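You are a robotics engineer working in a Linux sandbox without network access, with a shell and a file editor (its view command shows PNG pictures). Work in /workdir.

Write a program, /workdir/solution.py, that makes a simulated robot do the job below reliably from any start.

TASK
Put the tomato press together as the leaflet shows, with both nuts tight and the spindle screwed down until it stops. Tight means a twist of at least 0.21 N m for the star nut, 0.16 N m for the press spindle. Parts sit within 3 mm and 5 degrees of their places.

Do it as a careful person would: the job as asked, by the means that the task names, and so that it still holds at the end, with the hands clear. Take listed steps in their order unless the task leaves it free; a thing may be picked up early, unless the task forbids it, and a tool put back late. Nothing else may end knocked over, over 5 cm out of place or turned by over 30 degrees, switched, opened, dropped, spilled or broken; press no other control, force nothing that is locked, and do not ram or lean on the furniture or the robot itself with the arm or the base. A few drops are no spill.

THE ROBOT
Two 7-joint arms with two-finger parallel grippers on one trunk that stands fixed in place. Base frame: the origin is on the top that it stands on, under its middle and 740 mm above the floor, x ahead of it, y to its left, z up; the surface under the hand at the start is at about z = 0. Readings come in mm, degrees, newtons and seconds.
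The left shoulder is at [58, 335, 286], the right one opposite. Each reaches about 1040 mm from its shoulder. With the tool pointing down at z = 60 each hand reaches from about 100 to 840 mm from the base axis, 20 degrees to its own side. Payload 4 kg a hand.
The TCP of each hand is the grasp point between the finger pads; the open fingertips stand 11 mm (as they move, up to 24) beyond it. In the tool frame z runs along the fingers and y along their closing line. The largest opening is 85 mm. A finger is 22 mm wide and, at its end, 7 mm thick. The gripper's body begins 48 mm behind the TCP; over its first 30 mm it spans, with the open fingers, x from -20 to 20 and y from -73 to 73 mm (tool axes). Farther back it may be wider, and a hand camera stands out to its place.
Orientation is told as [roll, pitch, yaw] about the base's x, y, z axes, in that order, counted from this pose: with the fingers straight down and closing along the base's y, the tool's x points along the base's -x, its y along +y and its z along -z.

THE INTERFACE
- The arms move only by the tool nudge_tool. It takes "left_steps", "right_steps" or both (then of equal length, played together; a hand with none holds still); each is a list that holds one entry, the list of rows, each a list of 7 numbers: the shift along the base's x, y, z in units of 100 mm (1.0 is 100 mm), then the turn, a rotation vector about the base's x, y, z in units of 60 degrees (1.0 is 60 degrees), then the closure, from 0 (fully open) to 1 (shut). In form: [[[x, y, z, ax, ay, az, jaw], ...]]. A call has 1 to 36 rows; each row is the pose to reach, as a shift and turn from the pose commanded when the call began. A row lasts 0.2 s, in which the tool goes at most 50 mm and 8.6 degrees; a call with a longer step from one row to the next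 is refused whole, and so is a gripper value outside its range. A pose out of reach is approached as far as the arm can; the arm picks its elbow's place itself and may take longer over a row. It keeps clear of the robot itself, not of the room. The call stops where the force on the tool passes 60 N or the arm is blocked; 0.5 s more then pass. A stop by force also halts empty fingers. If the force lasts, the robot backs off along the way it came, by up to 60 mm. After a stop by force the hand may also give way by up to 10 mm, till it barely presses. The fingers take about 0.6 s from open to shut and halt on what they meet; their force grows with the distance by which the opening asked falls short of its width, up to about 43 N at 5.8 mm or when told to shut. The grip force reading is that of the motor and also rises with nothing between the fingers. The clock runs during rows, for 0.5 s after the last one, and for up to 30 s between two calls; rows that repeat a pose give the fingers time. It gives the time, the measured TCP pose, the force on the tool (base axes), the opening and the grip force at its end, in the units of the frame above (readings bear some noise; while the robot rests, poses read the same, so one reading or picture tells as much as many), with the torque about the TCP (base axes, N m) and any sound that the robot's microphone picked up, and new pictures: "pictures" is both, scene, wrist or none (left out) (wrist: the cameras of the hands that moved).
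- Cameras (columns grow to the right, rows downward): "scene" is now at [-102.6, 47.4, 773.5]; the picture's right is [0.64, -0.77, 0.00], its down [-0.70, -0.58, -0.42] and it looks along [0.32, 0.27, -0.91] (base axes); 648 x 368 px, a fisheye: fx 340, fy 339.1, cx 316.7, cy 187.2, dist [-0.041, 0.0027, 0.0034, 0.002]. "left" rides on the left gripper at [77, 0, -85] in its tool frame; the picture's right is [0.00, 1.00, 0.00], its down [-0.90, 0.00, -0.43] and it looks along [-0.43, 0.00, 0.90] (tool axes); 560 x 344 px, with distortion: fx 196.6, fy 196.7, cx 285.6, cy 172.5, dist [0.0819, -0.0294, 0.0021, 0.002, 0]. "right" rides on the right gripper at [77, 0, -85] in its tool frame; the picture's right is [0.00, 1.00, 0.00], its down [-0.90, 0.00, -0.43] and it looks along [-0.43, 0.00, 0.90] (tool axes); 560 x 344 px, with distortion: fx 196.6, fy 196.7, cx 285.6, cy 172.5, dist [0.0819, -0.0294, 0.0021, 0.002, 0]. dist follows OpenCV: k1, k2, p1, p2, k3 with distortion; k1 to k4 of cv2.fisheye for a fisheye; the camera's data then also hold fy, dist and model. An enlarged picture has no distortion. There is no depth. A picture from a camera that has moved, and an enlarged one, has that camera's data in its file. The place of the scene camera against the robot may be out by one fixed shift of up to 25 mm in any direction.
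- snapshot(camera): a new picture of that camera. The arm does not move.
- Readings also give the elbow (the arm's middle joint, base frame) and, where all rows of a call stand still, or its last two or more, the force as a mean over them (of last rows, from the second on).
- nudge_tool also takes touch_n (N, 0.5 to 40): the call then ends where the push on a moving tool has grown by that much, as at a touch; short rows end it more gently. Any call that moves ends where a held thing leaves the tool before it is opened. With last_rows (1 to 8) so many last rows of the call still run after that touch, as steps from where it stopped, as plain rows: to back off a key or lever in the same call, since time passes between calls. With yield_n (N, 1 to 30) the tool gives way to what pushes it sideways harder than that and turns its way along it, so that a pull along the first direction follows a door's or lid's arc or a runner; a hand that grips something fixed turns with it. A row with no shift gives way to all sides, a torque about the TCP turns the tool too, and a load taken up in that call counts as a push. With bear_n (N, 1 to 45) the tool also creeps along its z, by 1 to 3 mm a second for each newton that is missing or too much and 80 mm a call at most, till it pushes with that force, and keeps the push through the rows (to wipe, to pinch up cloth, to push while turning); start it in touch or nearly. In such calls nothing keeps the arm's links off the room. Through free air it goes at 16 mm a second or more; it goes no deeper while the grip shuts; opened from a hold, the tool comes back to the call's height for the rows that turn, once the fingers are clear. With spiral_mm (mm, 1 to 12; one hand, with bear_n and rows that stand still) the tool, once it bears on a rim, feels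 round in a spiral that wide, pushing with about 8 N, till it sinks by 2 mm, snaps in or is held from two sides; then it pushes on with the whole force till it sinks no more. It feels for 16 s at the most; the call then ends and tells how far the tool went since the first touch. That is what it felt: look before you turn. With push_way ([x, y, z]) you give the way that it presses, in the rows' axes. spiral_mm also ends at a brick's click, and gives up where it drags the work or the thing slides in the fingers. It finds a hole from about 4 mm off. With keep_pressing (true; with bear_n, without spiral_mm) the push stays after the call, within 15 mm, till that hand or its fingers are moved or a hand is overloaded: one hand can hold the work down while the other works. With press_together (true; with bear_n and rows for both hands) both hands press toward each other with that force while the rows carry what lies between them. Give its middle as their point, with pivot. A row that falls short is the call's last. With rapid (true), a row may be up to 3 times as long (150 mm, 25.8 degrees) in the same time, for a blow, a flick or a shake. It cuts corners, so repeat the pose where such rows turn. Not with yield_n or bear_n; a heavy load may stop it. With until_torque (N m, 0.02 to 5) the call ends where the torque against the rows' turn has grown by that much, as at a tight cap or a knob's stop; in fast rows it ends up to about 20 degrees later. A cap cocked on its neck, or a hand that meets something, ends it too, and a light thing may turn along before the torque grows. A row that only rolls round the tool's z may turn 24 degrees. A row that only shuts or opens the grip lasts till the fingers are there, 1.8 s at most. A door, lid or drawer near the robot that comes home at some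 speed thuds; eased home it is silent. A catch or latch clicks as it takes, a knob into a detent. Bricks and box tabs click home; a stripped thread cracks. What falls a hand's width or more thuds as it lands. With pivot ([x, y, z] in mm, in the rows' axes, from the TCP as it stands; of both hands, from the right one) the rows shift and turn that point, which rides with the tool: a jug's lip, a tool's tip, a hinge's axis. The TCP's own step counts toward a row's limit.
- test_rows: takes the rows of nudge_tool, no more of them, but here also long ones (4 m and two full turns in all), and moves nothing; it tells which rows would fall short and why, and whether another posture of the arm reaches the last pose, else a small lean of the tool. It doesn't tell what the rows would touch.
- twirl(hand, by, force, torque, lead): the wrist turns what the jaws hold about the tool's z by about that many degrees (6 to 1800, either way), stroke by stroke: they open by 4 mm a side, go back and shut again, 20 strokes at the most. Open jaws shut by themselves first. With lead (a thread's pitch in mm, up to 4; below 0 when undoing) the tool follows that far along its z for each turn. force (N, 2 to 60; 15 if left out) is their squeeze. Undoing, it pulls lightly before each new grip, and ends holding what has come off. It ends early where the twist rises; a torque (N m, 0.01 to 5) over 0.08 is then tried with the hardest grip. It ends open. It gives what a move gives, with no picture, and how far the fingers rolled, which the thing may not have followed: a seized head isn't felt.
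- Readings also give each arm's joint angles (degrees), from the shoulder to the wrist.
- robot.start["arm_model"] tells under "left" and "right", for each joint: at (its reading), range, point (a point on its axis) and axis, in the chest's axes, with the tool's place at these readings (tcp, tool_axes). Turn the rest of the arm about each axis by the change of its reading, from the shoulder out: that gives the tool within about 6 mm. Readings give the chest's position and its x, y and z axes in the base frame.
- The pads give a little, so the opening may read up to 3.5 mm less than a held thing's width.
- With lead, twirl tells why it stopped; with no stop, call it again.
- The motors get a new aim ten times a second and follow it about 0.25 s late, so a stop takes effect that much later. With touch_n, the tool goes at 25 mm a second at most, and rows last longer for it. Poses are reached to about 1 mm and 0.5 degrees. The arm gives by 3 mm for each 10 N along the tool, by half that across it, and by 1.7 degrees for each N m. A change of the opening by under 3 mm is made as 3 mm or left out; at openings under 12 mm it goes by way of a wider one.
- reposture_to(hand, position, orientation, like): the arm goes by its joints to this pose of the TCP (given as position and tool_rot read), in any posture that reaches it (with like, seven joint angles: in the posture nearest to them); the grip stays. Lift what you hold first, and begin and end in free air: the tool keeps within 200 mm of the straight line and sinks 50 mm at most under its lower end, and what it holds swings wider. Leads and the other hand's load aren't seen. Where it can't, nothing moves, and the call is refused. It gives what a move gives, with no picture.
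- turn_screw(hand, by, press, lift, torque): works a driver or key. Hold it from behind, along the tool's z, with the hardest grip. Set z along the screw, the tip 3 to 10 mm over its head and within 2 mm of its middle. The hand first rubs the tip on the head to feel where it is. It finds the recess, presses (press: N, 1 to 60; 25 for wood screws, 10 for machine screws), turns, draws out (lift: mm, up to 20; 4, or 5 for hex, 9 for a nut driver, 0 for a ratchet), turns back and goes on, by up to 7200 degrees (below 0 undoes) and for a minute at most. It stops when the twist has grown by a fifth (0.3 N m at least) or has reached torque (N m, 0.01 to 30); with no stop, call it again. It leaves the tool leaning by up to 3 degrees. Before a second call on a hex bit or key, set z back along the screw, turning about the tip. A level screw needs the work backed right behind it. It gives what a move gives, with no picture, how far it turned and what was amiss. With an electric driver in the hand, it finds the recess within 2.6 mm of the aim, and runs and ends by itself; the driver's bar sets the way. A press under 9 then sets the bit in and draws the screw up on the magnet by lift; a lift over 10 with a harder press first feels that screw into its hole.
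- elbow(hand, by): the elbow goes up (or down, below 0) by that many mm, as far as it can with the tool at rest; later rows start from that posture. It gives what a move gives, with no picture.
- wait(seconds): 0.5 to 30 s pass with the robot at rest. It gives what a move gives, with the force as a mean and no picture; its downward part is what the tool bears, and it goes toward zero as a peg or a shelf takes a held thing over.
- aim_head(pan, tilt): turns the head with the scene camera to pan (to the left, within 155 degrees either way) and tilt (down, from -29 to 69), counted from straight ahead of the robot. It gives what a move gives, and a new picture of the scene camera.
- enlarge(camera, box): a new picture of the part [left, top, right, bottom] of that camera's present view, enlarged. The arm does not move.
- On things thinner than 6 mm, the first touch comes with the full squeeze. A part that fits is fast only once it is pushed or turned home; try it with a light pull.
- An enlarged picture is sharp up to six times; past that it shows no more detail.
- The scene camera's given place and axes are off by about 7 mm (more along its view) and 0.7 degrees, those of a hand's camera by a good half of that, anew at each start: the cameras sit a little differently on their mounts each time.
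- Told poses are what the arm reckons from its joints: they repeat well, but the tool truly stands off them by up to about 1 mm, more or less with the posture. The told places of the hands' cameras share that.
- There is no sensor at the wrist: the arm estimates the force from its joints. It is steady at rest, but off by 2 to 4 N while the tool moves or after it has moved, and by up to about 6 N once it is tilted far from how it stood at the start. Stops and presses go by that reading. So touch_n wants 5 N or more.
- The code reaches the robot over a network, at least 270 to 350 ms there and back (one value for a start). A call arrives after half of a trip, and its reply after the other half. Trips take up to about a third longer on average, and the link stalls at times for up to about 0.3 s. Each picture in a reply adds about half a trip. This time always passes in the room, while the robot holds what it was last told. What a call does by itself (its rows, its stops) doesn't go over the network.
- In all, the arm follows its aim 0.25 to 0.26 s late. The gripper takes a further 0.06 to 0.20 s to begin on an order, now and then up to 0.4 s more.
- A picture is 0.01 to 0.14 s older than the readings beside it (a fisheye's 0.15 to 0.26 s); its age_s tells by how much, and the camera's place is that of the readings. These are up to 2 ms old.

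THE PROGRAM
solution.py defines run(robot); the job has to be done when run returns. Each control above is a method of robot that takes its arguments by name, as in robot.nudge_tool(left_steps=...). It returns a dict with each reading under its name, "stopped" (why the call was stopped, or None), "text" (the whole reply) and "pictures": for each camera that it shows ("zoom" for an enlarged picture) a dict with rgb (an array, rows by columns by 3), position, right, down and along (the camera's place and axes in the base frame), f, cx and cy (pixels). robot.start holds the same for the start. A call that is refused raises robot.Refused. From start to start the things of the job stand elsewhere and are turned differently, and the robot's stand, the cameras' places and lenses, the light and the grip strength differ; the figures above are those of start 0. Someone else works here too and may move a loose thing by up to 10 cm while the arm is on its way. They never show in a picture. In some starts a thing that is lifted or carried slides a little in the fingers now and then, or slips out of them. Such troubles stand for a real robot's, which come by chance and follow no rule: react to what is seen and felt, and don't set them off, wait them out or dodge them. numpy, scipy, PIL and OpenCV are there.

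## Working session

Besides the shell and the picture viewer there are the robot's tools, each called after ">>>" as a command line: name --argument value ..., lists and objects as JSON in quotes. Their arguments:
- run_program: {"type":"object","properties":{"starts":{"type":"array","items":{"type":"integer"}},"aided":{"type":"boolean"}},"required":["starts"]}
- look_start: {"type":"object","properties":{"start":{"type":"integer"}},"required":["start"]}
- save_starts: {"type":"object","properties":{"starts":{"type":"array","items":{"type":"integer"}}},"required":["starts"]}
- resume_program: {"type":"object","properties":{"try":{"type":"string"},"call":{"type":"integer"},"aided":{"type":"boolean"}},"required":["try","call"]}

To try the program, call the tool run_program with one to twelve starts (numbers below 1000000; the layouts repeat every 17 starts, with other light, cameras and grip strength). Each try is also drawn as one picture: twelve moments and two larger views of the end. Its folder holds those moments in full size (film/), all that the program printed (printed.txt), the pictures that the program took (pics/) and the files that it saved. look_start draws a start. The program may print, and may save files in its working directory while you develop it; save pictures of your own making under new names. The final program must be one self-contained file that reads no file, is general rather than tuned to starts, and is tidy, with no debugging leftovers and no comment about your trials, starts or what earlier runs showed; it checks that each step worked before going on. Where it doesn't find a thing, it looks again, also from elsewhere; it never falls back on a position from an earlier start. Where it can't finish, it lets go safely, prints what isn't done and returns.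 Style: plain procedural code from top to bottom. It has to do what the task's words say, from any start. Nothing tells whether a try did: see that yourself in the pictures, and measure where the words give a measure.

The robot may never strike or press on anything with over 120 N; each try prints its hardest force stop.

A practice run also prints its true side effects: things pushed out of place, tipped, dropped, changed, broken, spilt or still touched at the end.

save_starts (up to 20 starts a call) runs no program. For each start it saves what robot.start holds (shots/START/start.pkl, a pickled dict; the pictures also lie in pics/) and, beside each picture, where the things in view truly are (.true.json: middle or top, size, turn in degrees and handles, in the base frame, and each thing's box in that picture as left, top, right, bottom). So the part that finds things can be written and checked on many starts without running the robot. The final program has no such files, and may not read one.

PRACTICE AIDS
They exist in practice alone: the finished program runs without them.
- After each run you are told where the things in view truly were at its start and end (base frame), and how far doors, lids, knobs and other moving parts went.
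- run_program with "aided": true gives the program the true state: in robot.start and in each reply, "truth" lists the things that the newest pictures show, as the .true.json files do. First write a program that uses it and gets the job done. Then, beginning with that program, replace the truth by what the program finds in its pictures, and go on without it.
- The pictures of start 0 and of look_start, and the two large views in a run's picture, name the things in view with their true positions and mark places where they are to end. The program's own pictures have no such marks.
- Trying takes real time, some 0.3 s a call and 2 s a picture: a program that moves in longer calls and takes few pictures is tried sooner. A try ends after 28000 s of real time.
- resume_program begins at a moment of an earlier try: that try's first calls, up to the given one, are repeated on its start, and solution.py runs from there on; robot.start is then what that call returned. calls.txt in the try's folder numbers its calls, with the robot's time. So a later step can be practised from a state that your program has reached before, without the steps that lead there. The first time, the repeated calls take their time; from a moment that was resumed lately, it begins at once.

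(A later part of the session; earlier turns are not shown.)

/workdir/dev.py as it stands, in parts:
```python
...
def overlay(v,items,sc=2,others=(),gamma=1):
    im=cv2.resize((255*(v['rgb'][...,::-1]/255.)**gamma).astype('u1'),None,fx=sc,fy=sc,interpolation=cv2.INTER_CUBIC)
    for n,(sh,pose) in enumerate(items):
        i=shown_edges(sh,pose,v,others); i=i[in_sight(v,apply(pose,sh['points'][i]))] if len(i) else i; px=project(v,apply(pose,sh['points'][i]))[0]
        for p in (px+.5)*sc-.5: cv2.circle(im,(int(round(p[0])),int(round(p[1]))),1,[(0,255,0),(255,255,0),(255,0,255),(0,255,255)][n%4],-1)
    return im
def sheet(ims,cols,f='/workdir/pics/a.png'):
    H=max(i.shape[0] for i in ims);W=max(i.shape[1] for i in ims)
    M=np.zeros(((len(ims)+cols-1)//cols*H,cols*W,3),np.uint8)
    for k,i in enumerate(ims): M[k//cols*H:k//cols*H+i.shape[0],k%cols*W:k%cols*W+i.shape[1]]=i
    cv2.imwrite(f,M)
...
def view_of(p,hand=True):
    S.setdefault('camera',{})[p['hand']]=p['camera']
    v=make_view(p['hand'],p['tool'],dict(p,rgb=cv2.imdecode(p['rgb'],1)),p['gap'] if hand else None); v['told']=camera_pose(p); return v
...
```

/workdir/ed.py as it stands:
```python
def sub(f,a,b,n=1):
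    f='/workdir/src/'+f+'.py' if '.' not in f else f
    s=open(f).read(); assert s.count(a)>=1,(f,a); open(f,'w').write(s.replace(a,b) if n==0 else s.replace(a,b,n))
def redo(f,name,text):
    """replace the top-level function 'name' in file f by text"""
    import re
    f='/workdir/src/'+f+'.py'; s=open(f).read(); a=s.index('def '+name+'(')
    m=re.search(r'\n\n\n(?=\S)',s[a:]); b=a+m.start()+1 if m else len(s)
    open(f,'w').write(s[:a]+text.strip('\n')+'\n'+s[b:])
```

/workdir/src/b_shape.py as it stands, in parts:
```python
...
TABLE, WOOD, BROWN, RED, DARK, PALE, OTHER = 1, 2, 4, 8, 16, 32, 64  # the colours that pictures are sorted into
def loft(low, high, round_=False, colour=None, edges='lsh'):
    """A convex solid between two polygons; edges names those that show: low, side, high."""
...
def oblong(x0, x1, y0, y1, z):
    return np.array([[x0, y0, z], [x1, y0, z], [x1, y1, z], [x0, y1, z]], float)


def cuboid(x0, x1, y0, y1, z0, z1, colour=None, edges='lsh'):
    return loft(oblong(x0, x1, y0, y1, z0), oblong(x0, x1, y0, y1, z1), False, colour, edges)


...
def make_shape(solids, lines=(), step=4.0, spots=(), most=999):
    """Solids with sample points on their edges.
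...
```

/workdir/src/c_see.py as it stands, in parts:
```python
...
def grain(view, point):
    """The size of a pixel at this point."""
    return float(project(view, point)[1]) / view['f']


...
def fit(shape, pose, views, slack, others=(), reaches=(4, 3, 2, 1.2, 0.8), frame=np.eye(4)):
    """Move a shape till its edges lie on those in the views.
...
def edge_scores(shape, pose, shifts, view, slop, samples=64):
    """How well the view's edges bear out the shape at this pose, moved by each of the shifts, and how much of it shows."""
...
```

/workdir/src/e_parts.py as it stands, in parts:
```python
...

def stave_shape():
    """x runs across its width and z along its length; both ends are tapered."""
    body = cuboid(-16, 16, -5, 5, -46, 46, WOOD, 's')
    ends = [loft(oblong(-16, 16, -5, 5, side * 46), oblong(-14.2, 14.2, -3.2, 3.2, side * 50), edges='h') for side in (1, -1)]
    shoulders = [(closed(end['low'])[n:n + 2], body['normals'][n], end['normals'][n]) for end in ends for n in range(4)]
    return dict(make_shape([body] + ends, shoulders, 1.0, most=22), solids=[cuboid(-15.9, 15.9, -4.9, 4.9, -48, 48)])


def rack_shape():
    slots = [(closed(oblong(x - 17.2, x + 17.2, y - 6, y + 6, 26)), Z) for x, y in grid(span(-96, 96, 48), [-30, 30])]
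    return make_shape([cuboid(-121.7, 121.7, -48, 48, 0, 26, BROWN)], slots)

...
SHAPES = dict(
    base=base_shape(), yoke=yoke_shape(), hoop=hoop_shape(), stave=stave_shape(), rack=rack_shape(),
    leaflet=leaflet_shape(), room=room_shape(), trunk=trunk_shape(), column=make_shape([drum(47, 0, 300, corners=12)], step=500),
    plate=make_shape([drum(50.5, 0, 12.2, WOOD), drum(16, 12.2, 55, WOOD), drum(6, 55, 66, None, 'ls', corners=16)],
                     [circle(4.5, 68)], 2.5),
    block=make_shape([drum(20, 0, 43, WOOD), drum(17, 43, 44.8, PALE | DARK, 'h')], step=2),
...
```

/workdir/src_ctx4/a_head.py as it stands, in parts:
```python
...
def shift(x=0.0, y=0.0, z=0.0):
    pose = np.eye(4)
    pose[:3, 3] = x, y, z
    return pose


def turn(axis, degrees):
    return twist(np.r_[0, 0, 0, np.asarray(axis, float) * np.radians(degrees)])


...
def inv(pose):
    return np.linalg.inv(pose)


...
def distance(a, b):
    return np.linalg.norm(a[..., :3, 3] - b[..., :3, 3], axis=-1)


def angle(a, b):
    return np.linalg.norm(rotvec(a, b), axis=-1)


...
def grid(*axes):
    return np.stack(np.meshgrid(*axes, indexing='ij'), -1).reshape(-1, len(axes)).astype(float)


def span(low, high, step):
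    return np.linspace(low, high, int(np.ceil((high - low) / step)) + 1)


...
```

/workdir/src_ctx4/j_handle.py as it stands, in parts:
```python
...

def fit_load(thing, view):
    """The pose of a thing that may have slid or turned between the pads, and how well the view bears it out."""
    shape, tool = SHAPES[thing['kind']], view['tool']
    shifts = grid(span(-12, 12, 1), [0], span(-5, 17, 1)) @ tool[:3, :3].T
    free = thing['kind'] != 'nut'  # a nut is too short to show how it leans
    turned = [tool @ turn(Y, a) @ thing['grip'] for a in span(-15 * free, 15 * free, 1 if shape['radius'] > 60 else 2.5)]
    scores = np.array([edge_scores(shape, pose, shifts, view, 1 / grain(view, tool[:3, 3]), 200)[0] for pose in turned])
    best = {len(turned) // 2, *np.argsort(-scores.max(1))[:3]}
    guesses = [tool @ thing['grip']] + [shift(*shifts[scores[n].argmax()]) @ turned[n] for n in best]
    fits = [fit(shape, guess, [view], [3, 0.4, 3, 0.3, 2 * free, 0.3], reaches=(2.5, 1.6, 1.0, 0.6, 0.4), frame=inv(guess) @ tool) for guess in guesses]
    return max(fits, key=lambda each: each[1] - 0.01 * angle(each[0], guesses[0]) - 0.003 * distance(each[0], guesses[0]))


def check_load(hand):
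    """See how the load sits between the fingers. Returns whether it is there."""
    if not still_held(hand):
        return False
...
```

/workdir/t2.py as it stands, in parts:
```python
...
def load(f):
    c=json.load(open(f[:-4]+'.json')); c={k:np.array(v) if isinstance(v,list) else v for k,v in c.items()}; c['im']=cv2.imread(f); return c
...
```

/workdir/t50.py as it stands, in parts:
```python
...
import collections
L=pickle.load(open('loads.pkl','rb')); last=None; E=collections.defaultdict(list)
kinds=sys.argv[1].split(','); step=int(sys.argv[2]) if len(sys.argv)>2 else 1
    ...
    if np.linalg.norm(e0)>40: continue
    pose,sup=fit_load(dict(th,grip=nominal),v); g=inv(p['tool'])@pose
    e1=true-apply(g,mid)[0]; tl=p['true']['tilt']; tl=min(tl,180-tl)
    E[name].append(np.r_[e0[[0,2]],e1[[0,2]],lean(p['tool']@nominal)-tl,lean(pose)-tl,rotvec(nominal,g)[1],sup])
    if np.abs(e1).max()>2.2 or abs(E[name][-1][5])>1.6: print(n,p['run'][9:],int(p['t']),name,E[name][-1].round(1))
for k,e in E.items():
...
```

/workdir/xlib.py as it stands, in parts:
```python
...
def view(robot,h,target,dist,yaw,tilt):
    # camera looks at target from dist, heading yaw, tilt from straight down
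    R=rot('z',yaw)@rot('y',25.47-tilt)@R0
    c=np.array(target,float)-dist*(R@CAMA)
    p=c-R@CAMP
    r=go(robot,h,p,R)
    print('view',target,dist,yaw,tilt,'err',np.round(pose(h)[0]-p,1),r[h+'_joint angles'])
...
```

```bash
cd /workdir; cat > e2.py <<'E'
from ed import *
redo('j_handle','fit_load','''
def fit_load(thing, view):
    """The pose of a thing that may have slid or turned between the pads, and how well the view bears it out."""
    kind, shape, tool = thing['kind'], SHAPES[thing['kind']], view['tool']
    slides = grid(span(-12, 12, 1), [0], span(-8, 17, 1))
    pitches = [0] if kind == 'nut' else span(-16, 16, 1 if shape['radius'] > 60 else 2)  # a nut is too short to show how it leans
    turns = grid(span(-8, 8, 2) if kind == 'spindle' else [0], pitches)
    turned = [tool @ turn(X, roll) @ turn(Y, pitch) @ thing['grip'] for roll, pitch in turns]
    scores = np.array([edge_scores(shape, pose, slides @ tool[:3, :3].T, view, 1 / grain(view, tool[:3, 3]), 200)[0] for pose in turned])
    scores -= 0.004 * (np.linalg.norm(slides, axis=1) + np.linalg.norm(turns, axis=1)[:, None])
    best = {len(turned) // 2, *np.argsort(-scores.max(1))[:3]}
    guesses = [tool @ thing['grip']] + [shift(*tool[:3, :3] @ slides[scores[n].argmax()]) @ turned[n] for n in best]
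    slack = [SL, 0.4, SL, 1.5 if kind == 'spindle' else 0.3, 0 if kind == 'nut' else SR, 0.3]
    fits = [fit(shape, guess, [view], slack, reaches=(2, 1.4, 1.0, 0.6, 0.4), frame=inv(guess) @ tool) for guess in guesses]
    return max(fits, key=lambda each: each[1] - 0.01 * (angle(each[0], guesses[0]) + distance(each[0], guesses[0])))
''')
sub('t50.py','kinds=','import dev; dev.SL,dev.SR=float(sys.argv[3]),float(sys.argv[4]); kinds=')
sub('t50.py','if np.abs(e1).max()>2.2 or abs(E[name][-1][5])>1.6:','if len(sys.argv)>5 and (np.abs(e1).max()>2.5 or abs(E[name][-1][5])>2):')
E
python3 e2.py; (python3 t50.py stave,staveW,plate,block,hoop,yoke,nut 1 0.4 0.5 > /tmp/o1 & python3 t50.py stave,staveW,plate,block,hoop,yoke,nut 1 1.0 1.0 > /tmp/o2; wait; paste <(grep -v e0 /tmp/o1) <(grep -v e0 /tmp/o2); grep e0 /tmp/o1 | cut -c1-12 | tr '\n' ' ')
```

```text
 mean [-0.33 -0.62 -0.34 -0.76 -0.04  0.2   0.04  0.7 ]	 mean [-0.33 -0.62 -0.29 -0.94 -0.04  0.19  0.21  0.71]
 std  [0.7  0.51 0.72 0.47 0.34 0.76 0.81 0.09]	 std  [0.7  0.51 0.77 0.52 0.34 0.89 0.88 0.08]
 mean [-0.19  0.2  -0.11  0.04 -0.02 -0.01  0.06  0.94]	 mean [-0.19  0.2  -0.06 -0.04 -0.02  0.03  0.02  0.95]
 std  [0.67 0.75 0.58 0.57 0.4  0.46 0.33 0.03]	 std  [0.67 0.75 0.54 0.56 0.4  0.38 0.34 0.03]
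 slipped 1 [0.6  2.77 0.26 1.25 0.1  0.06 0.06 0.88]	 slipped 1 [0.6  2.77 0.24 1.19 0.1  0.03 0.03 0.89]
 mean [ 0.18  0.11 -0.1   0.34  0.05  0.17  0.1   0.93]	 mean [ 0.18  0.11 -0.08  0.31  0.05  0.13  0.05  0.93]
 std  [0.73 0.96 0.85 0.94 0.4  0.62 0.54 0.09]	 std  [0.73 0.96 0.63 0.66 0.4  0.41 0.32 0.09]
 slipped 18 [1.01 2.89 1.11 1.76 0.4  1.07 1.   0.94]	 slipped 18 [1.01 2.89 0.52 0.95 0.4  0.46 0.42 0.95]
 mean [ 0.56  0.1   0.15  0.19 -0.23 -0.23 -0.24  0.95]	 mean [ 0.56  0.1   0.2   0.1  -0.23 -0.22 -0.25  0.96]
 std  [2.04 2.04 1.07 1.12 1.88 1.86 1.39 0.08]	 std  [2.04 2.04 1.1  1.09 1.88 1.73 1.33 0.08]
 slipped 58 [4.03 4.24 1.52 1.53 1.95 1.83 1.34 0.91]	 slipped 58 [4.03 4.24 1.54 1.44 1.95 1.66 1.32 0.91]
 mean [-0.31 -0.39 -0.04  0.65 -0.27 -0.26 -0.06  0.9 ]	 mean [-0.31 -0.39 -0.05  0.65 -0.27 -0.24 -0.12  0.91]
 std  [1.99 0.79 0.34 0.87 1.01 0.97 0.21 0.14]	 std  [1.99 0.79 0.36 0.82 1.01 0.92 0.25 0.14]
 slipped 9 [3.16 0.86 0.24 1.21 1.36 1.29 0.3  0.76]	 slipped 9 [3.16 0.86 0.25 1.2  1.36 1.16 0.34 0.77]
 mean [ 0.15  0.38  0.09 -0.41 -0.75 -0.62 -0.23  0.77]	 mean [ 0.15  0.38  0.04 -0.7  -0.75 -0.48 -0.06  0.79]
 std  [0.82 0.76 0.75 0.86 3.03 3.07 0.96 0.15]	 std  [0.82 0.76 0.97 1.18 3.03 3.03 1.08 0.15]
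 slipped 2 [0.11 2.44 0.58 0.41 2.07 0.31 2.09 0.87]	 slipped 2 [0.11 2.44 0.74 0.5  2.07 0.25 2.15 0.88]
 mean [-0.52  0.09 -0.6   0.5  -0.13 -0.12  0.    0.72]	 mean [-0.52  0.09 -0.54  0.42 -0.13 -0.12  0.    0.73]
 std  [0.57 1.14 0.73 0.93 0.41 0.41 0.   0.11]	 std  [0.57 1.14 0.63 0.89 0.41 0.4  0.   0.1 ]
 slipped 2 [1.62 2.89 0.61 0.89 0.24 0.25 0.   0.87]	 slipped 2 [1.62 2.89 0.6  0.87 0.24 0.25 0.   0.87]
plate 28 e0  block 26 e0  stave 272 e0 staveW 340 e hoop 28 e0 x yoke 30 e0 x nut 22 e0 xz 
```

```bash
cd /workdir; python3 t50.py stave,staveW,plate,block,hoop,yoke,nut 1 1 1 v | grep -v "mean\|std\|slipped\|e0" | cut -c1-100
```

```text
47 17 977 staveW [-1.1 -5.9 -1.3 -3.1 -0.1 -0.3  0.4  0.5]
48 17 980 staveW [-0.9 -6.3 -1.2 -3.7 -0.3 -2.3  2.   0.4]
79 18 363 stave [ 0.5 -0.2 -1.8  2.5  0.3  0.4 -0.1  1. ]
138 20 206 staveW [-0.3  3.   2.1 -1.5 -3.9 -2.1 -2.   1. ]
176 20 884 staveW [-0.3  0.7 -1.  -0.1  0.3  2.1 -1.8  1. ]
192 20 1164 staveW [-0.2  2.5  1.7 -0.8 -3.6 -2.2 -2.   1. ]
274 21 1164 staveW [-1.3  4.8  3.2 -2.1 -6.8 -4.9 -2.2  1. ]
276 21 1186 staveW [4.2 1.6 3.8 1.7 0.3 0.3 0.4 1. ]
277 21 1189 staveW [3.6 2.3 3.1 2.3 0.6 0.4 0.2 1. ]
303 21 1449 staveW [-2.   2.6 -1.2  3.   0.3  0.5  0.7  0.9]
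376 22 963 staveW [ 0.2 -0.7 -0.2  1.3 -0.3 -2.3 -2.   0.8]
386 22 1144 staveW [-0.  -0.6 -0.6  1.4  0.7 -3.3 -4.   0.8]
387 22 1147 staveW [-0.2 -0.5 -0.3  2.7 -0.5 -5.4 -5.9  0.9]
408 22 1499 staveW [ 0.4  1.  -0.9  1.3  0.1  2.  -2.1  1. ]
421 23 75 plate [-1.2 -0.5  0.4 -1.5  0.1  2.4  2.3  0.7]
466 23 972 staveW [ 0.2 -0.7  0.4  0.2 -0.1 -2.3 -2.4  0.8]
467 23 975 staveW [ 0.6 -1.   0.7  1.2 -0.1 -2.8 -2.9  0.8]
557 24 1271 staveW [  4.3 -10.9  -0.7  -7.6 -19.5 -19.3   0.2   0.6]
558 24 1273 staveW [  4.3 -10.4  -4.2  -5.8 -18.8 -17.2   2.    0.8]
595 26 447 staveW [ 8.7 -5.9  4.  -3.2 -0.9  0.3 -1.3  0.9]
651 26 1449 stave [ 0.3  4.1 -0.9  3.9 -0.7 -0.1  0.7  1. ]
653 26 1514 staveW [ 0.5  0.3  0.1  1.9 -0.2 -2.7 -2.5  0.8]
654 26 1517 staveW [ 0.4 -0.3  0.4  0.2 -0.4 -5.3 -5.7  0.8]
673 26 1855 staveW [ -3.7  -4.1 -11.3  -2.3   0.4   7.6  -7.9   0.5]
674 26 1858 staveW [-3.7 -4.1  7.3  3.7  0.3  1.8  2.   0.4]
704 28 541 staveW [ 1.5 -0.8  0.6 -2.6  0.  -2.  -2.   0.7]
705 28 544 staveW [ 0.5 -0.1 -0.7  2.3 -0.2 -2.3 -2.1  0.8]
711 28 679 staveW [ 3.4  3.5  2.7  3.2 -0.8 -0.8  0.4  1. ]
715 28 763 staveW [ 1.9  2.7  1.7  2.6 -0.8 -0.8  0.1  1. ]
724 28 946 staveW [ 0.1  0.6 -0.   0.6 -0.3 -2.4 -2.1  0.8]
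733 28 1232 staveW [3.5 3.1 2.4 3.1 0.4 0.4 0.7 1. ]
734 28 1244 staveW [3.1 2.8 2.1 2.7 0.6 0.4 0.6 1. ]
740 28 1761 hoop [ 3.6 -0.9 -0.3 -1.  -2.8 -2.3 -0.5  0.6]
741 28 1765 hoop [ 4.6 -1.   0.6 -1.  -2.5 -2.6 -0.2  0.6]
766 29 515 staveW [ -6.5   8.7   3.1   2.4 -15.   -5.  -10.    0.9]
767 29 518 staveW [ -6.4   8.5   3.2   1.    3.4  -5.3 -10.1   0.8]
787 29 963 yoke [ 0.2 -0.6  0.2 -2.5  0.1  2.   1.9  0.7]
834 30 350 staveW [-0.2  1.  -0.3  2.7 -0.3 -0.  -0.3  0.9]
864 30 785 stave [ 0.7  2.6 -1.7  4.2  0.6  1.1 -1.7  0.9]
885 30 1170 hoop [ 2.4 -1.7 -0.4  2.3 -2.6 -2.1 -0.8  0.6]
886 30 1174 hoop [ 2.8 -1.4  0.   2.6 -2.2 -2.7 -0.4  0.5]
888 30 1248 yoke [  0.6   1.    0.6   0.7 -11.7 -12.   -0.2   0.3]
889 30 1251 yoke [  1.    0.7   2.4  -4.1 -11.9 -11.1   0.9   0.3]
```

```bash
cd /workdir; cat > t51.py <<'E'
from dev import *
import dev; dev.SL=dev.SR=1.0
L=pickle.load(open('loads.pkl','rb')); ims=[]
for n in map(int,sys.argv[1:]):
    p=L[n]; th=p['thing']; m=n
    while L[m-1]['thing']['origin'][0,3]==th['origin'][0,3]: m-=1
    v=view_of(p); pose,sup=fit_load(dict(th,grip=L[m]['thing']['grip']),v)
    im=overlay(v,[(SHAPES[th['kind']],pose)],1); cv2.putText(im,'%d %.2f'%(n,sup),(5,15),0,.5,(255,255,255)); ims.append(im)
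sheet(ims,3)
E
python3 t51.py 47 387 654 557 673 766 888 276 885
```

```text
(no output)
```

View /workdir/pics/a.png

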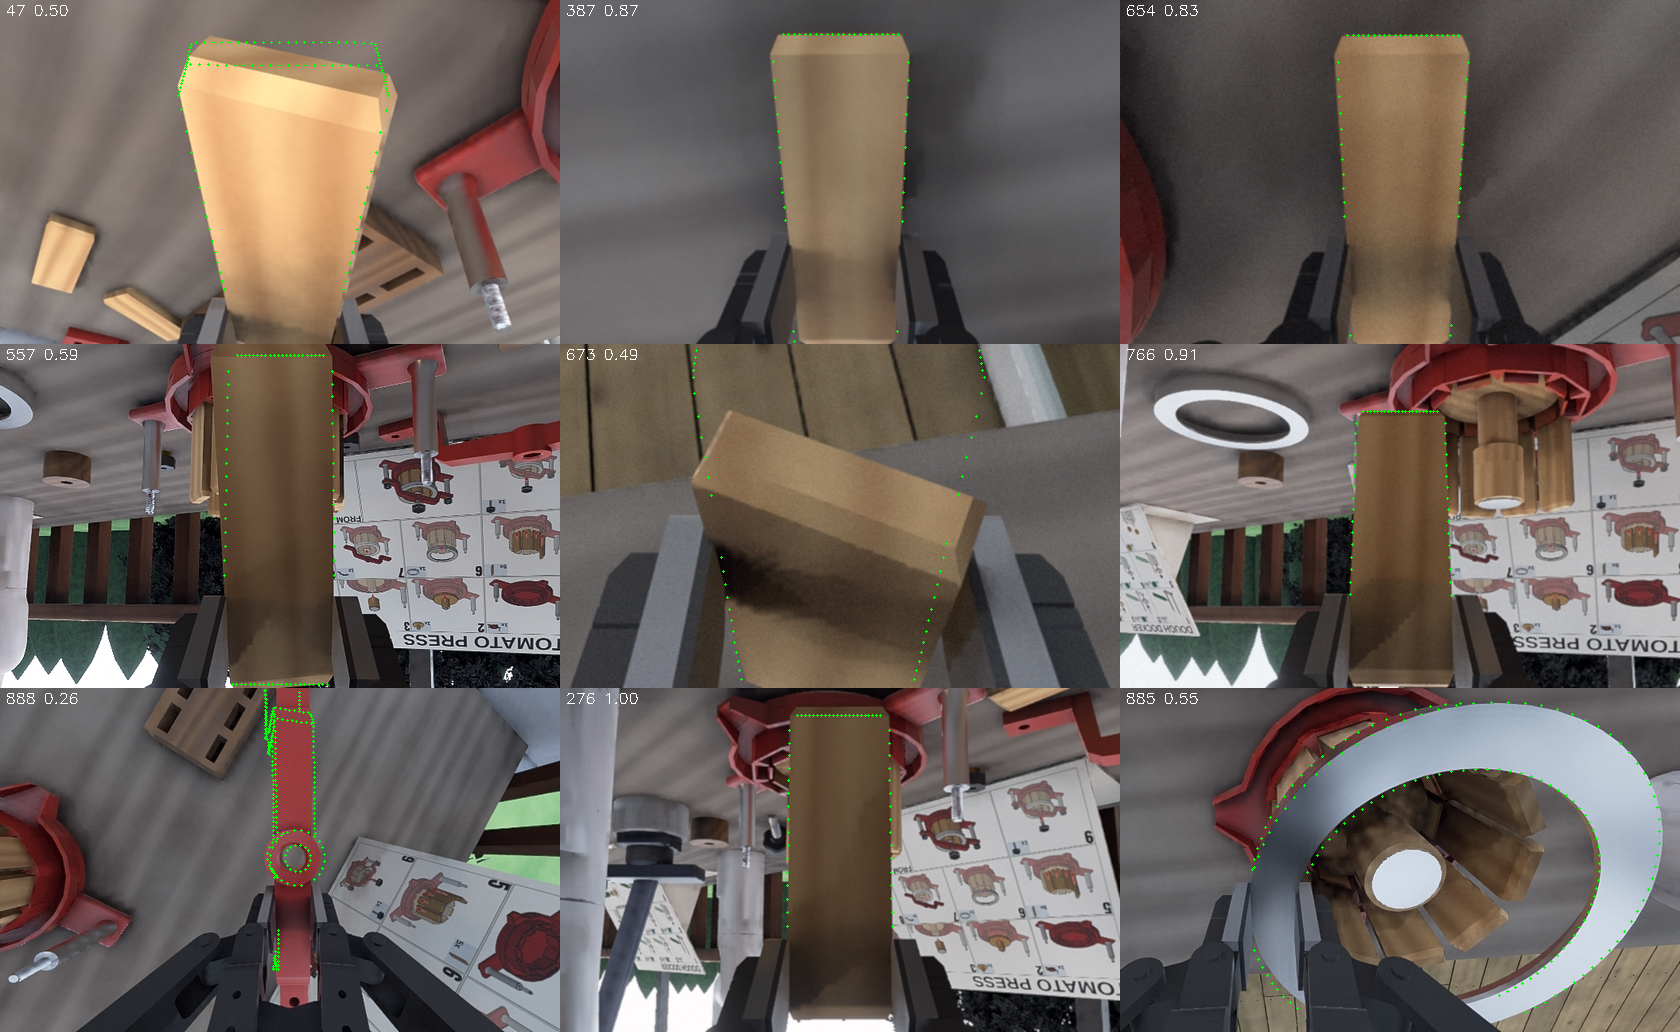

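```bash
cd /workdir; cat > e3.py <<'E'
from ed import *
redo('e_parts','stave_shape','''
def stave_shape():
    """x runs across its width and z along its length. The ends are tapered, from shoulders that show only faintly."""
    body = cuboid(-16, 16, -5, 5, -46, 46, WOOD, 's')
    ends = [loft(oblong(-16, 16, -5, 5, side * 46), oblong(-14.2, 14.2, -3.2, 3.2, side * 50), edges='sh') for side in (1, -1)]
    lines = []
    for end in ends:
        for (a, b), flat, taper in zip(zip(end['low'], np.roll(end['low'], -1, 0)), body['normals'], end['normals']):
            lines += [(np.array([a, b]), flat, taper), (np.array([0.64 * a + 0.36 * b, 0.36 * a + 0.64 * b]), flat)]
    return dict(make_shape([body] + ends, lines, 1.0, most=22), solids=[cuboid(-15.9, 15.9, -4.9, 4.9, -48, 48)])
''')
redo('j_handle','fit_load','''
def fit_load(thing, view):
    """The pose of a thing that may have slid or turned between the pads, and how well the view bears it out."""
    kind, shape, tool = thing['kind'], SHAPES[thing['kind']], view['tool']
    slides = grid(span(-12, 12, 1), [0], span(-8, 17, 1))
    pitches = [0] if kind == 'nut' else span(-20, 20, 1 if shape['radius'] > 60 else 2)  # a nut is too short to show how it leans
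    turns = grid(pitches, span(-8, 8, 2) if kind == 'spindle' else [0], span(-21, 21, 7) if kind == 'stave' and thing['width'] > 20 else [0])
    turned = [tool @ turn(Y, pitch) @ turn(X, roll) @ thing['grip'] @ turn(Z, spin) for pitch, roll, spin in turns]
    scores = np.array([edge_scores(shape, pose, slides @ tool[:3, :3].T, view, 1 / grain(view, tool[:3, 3]), 200)[0] for pose in turned])
    scores -= 0.004 * (np.linalg.norm(slides, axis=1) + np.linalg.norm(turns, axis=1)[:, None])
    best = {len(turned) // 2, *np.argsort(-scores.max(1))[:5]}
    guesses = [tool @ thing['grip']] + [shift(*tool[:3, :3] @ slides[scores[n].argmax()]) @ turned[n] for n in best]
    slack = [1, 0.4, 1] + [0 if kind == 'nut' else 1] * 3
    fits = [fit(shape, guess, [view], slack, reaches=(2, 1.4, 1.0, 0.6, 0.4), frame=inv(guess) @ tool) for guess in guesses]
    return max(fits, key=lambda each: each[1] - 0.008 * (angle(each[0], guesses[0]) + distance(each[0], guesses[0])))
''')
E
python3 e3.py; (python3 t50.py stave,plate,block,hoop,yoke,nut 1 1 1 v > /tmp/o1 & python3 t50.py staveW 1 1.0 1.0 v > /tmp/o2; wait; cat /tmp/o1 /tmp/o2 | cut -c1-90)
```

```text
16 17 374 stave [-0.7  0.  -1.9  2.9 -0.7 -0.5  0.1  1. ]
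271 21 1113 stave [ 1.3  3.6 -7.5  2.1  1.   6.9  5.9  0.8]
421 23 75 plate [-1.2 -0.5  0.4 -1.5  0.1  2.4  2.3  0.6]
585 26 255 stave [2.  3.2 1.5 3.2 0.2 1.7 1.5 0.9]
634 26 1173 stave [ 1.2  0.6 -2.1  5.1  0.2  1.8 -2.   1. ]
645 26 1356 stave [ 0.6  0.1 -1.2  3.3  0.3  0.3 -0.   1. ]
658 26 1572 stave [ 0.6 -0.6 -1.9  3.9  0.1  1.5 -1.6  1. ]
675 26 1898 stave [-0.7  0.1 -1.8  4.8 -0.8  0.7 -1.8  1. ]
740 28 1761 hoop [ 3.6 -0.9 -0.3 -1.1 -2.8 -2.1 -0.3  0.7]
741 28 1765 hoop [ 4.6 -1.   0.6 -1.2 -2.5 -2.2 -0.2  0.7]
786 29 959 yoke [ 0.5 -0.8  0.5 -2.5  0.1  1.5  1.6  0.7]
787 29 963 yoke [ 0.2 -0.6  0.2 -2.5  0.1  2.   1.9  0.7]
864 30 785 stave [ 0.7  2.6 -1.7  4.2  0.6  1.  -1.6  0.9]
888 30 1248 yoke [  0.6   1.    0.5   0.8 -11.7 -11.9  -0.1   0.3]
889 30 1251 yoke [  1.    0.7   2.4  -4.2 -11.9 -11.1   0.8   0.3]
plate 28 e0 xz, e1 xz, tilt0, tilt1, rot, sup
 mean [-0.33 -0.62 -0.25 -0.93 -0.04  0.29  0.27  0.71]
 std  [0.7  0.51 0.76 0.54 0.34 0.88 0.96 0.09]
block 26 e0 xz, e1 xz, tilt0, tilt1, rot, sup
 mean [-0.19  0.2  -0.06 -0.05 -0.02  0.12 -0.01  0.94]
 std  [0.67 0.75 0.56 0.56 0.4  0.34 0.36 0.03]
 slipped 1 [0.6  2.77 0.19 1.16 0.1  0.13 0.07 0.89]
stave 272 e0 xz, e1 xz, tilt0, tilt1, rot, sup
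 mean [ 0.18  0.11 -0.13  0.36  0.05  0.18  0.06  0.92]
 std  [0.73 0.96 0.77 0.85 0.4  0.58 0.5  0.09]
 slipped 18 [1.01 2.89 0.96 1.13 0.4  0.85 0.72 0.94]
hoop 28 e0 xz, e1 xz, tilt0, tilt1, rot, sup
 mean [-0.31 -0.39 -0.04  0.37 -0.27 -0.15 -0.03  0.93]
 std  [1.99 0.79 0.37 0.67 1.01 0.76 0.24 0.1 ]
 slipped 9 [3.16 0.86 0.28 0.72 1.36 0.99 0.3  0.85]
yoke 30 e0 xz, e1 xz, tilt0, tilt1, rot, sup
 mean [ 0.15  0.38  0.06 -0.74 -0.75 -0.48 -0.14  0.79]
 std  [0.82 0.76 0.97 1.27 3.03 3.02 1.15 0.15]
 slipped 2 [0.11 2.44 0.5  0.51 2.07 0.31 2.49 0.88]
nut 22 e0 xz, e1 xz, tilt0, tilt1, rot, sup
 mean [-0.52  0.09 -0.56  0.46 -0.13 -0.13  0.    0.73]
 std  [0.57 1.14 0.62 0.85 0.41 0.41 0.   0.11]
 slipped 2 [1.62 2.89 0.6  0.87 0.24 0.24 0.   0.87]
89 18 566 staveW [-2.3  2.   0.8  1.7 -1.3 -2.3 -3.6  1. ]
138 20 206 staveW [-0.3  3.   2.1 -1.4 -3.9 -2.1 -2.   0.9]
293 21 1349 staveW [ 0.6  0.  -0.6 -0.   0.4  2.6 -2.2  1. ]
303 21 1449 staveW [-2.   2.6 -1.   2.7  0.3  0.5  0.6  0.9]
376 22 963 staveW [ 0.2 -0.7 -0.2  1.2 -0.3 -2.3 -2.   0.8]
377 22 984 staveW [-0.   0.5  1.1 -0.6  0.1  3.6  3.6  0.9]
387 22 1147 staveW [-0.2 -0.5 -0.6  3.4 -0.5 -1.6 -2.1  0.9]
408 22 1499 staveW [ 0.4  1.  -1.7  1.9  0.1  3.6 -3.7  1. ]
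466 23 972 staveW [ 0.2 -0.7  0.2 -0.  -0.1 -2.  -2.1  0.8]
467 23 975 staveW [ 0.6 -1.   0.7  1.5 -0.1 -4.  -4.1  0.7]
557 24 1271 staveW [  4.3 -10.9  -7.4   7.9 -19.5   0.6  20.1   0.8]
558 24 1273 staveW [  4.3 -10.4  -4.9  -5.4 -18.8 -18.6   0.1   0.5]
653 26 1514 staveW [ 0.5  0.3  0.   2.2 -0.2 -2.3 -2.1  0.8]
654 26 1517 staveW [ 0.4 -0.3 -0.1  2.8 -0.4 -3.5 -3.9  0.8]
734 28 1244 staveW [ 3.1  2.8 -1.3  0.7  0.6  2.4 -2.1  0.9]
staveW 340 e0 xz, e1 xz, tilt0, tilt1, rot, sup
 mean [ 0.56  0.1   0.1   0.06 -0.23 -0.02 -0.19  0.95]
 std  [2.04 2.04 0.74 0.91 1.88 1.26 2.   0.06]
 slipped 58 [4.03 4.24 0.78 0.87 1.95 0.88 1.94 0.94]
```

```bash
cd /workdir && ls && wc -l src/*.py
```

```text
all.sh
basepar.pkl
build.py
dev.py
devrun.py
e1.py
e2.py
e3.py
ed.py
fingpar.pkl
fix008L.npy
fix008R.npy
loads.pkl
lst.py
mock.py
mont.py
pics
rep.py
runs
shots
solution.py
src
src_ctx3
src_ctx4
start0
t1.py
t10.py
t11.py
t12.py
t13.py
t14.py
t15.py
t16.py
t17.py
t18.py
t19.py
t2.py
t20.py
t21.py
t22.py
t23.py
t24.py
t25.py
t26.py
t27.py
t28.py
t29.py
t3.py
t30.py
t31.py
t32.py
t33.py
t34.py
t35.py
t36.py
t37.py
t38.py
t39.py
t4.py
t40.py
t41.py
t42.py
t43.py
t44.py
t45.py
t46.py
t47.py
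t48.py
t49.py
t5.py
t50.py
t51.py
t6.py
t7.py
t8.py
t9.py
x1.py
x2.py
x3.py
x4.py
xlib.py
   91 src/a_head.py
  155 src/b_shape.py
  194 src/c_see.py
  119 src/d_arm.py
  140 src/e_parts.py
  257 src/f_move.py
   47 src/g_look.py
  315 src/h_find.py
  216 src/i_plan.py
  275 src/j_handle.py
  124 src/k_job.py
 1933 total
```

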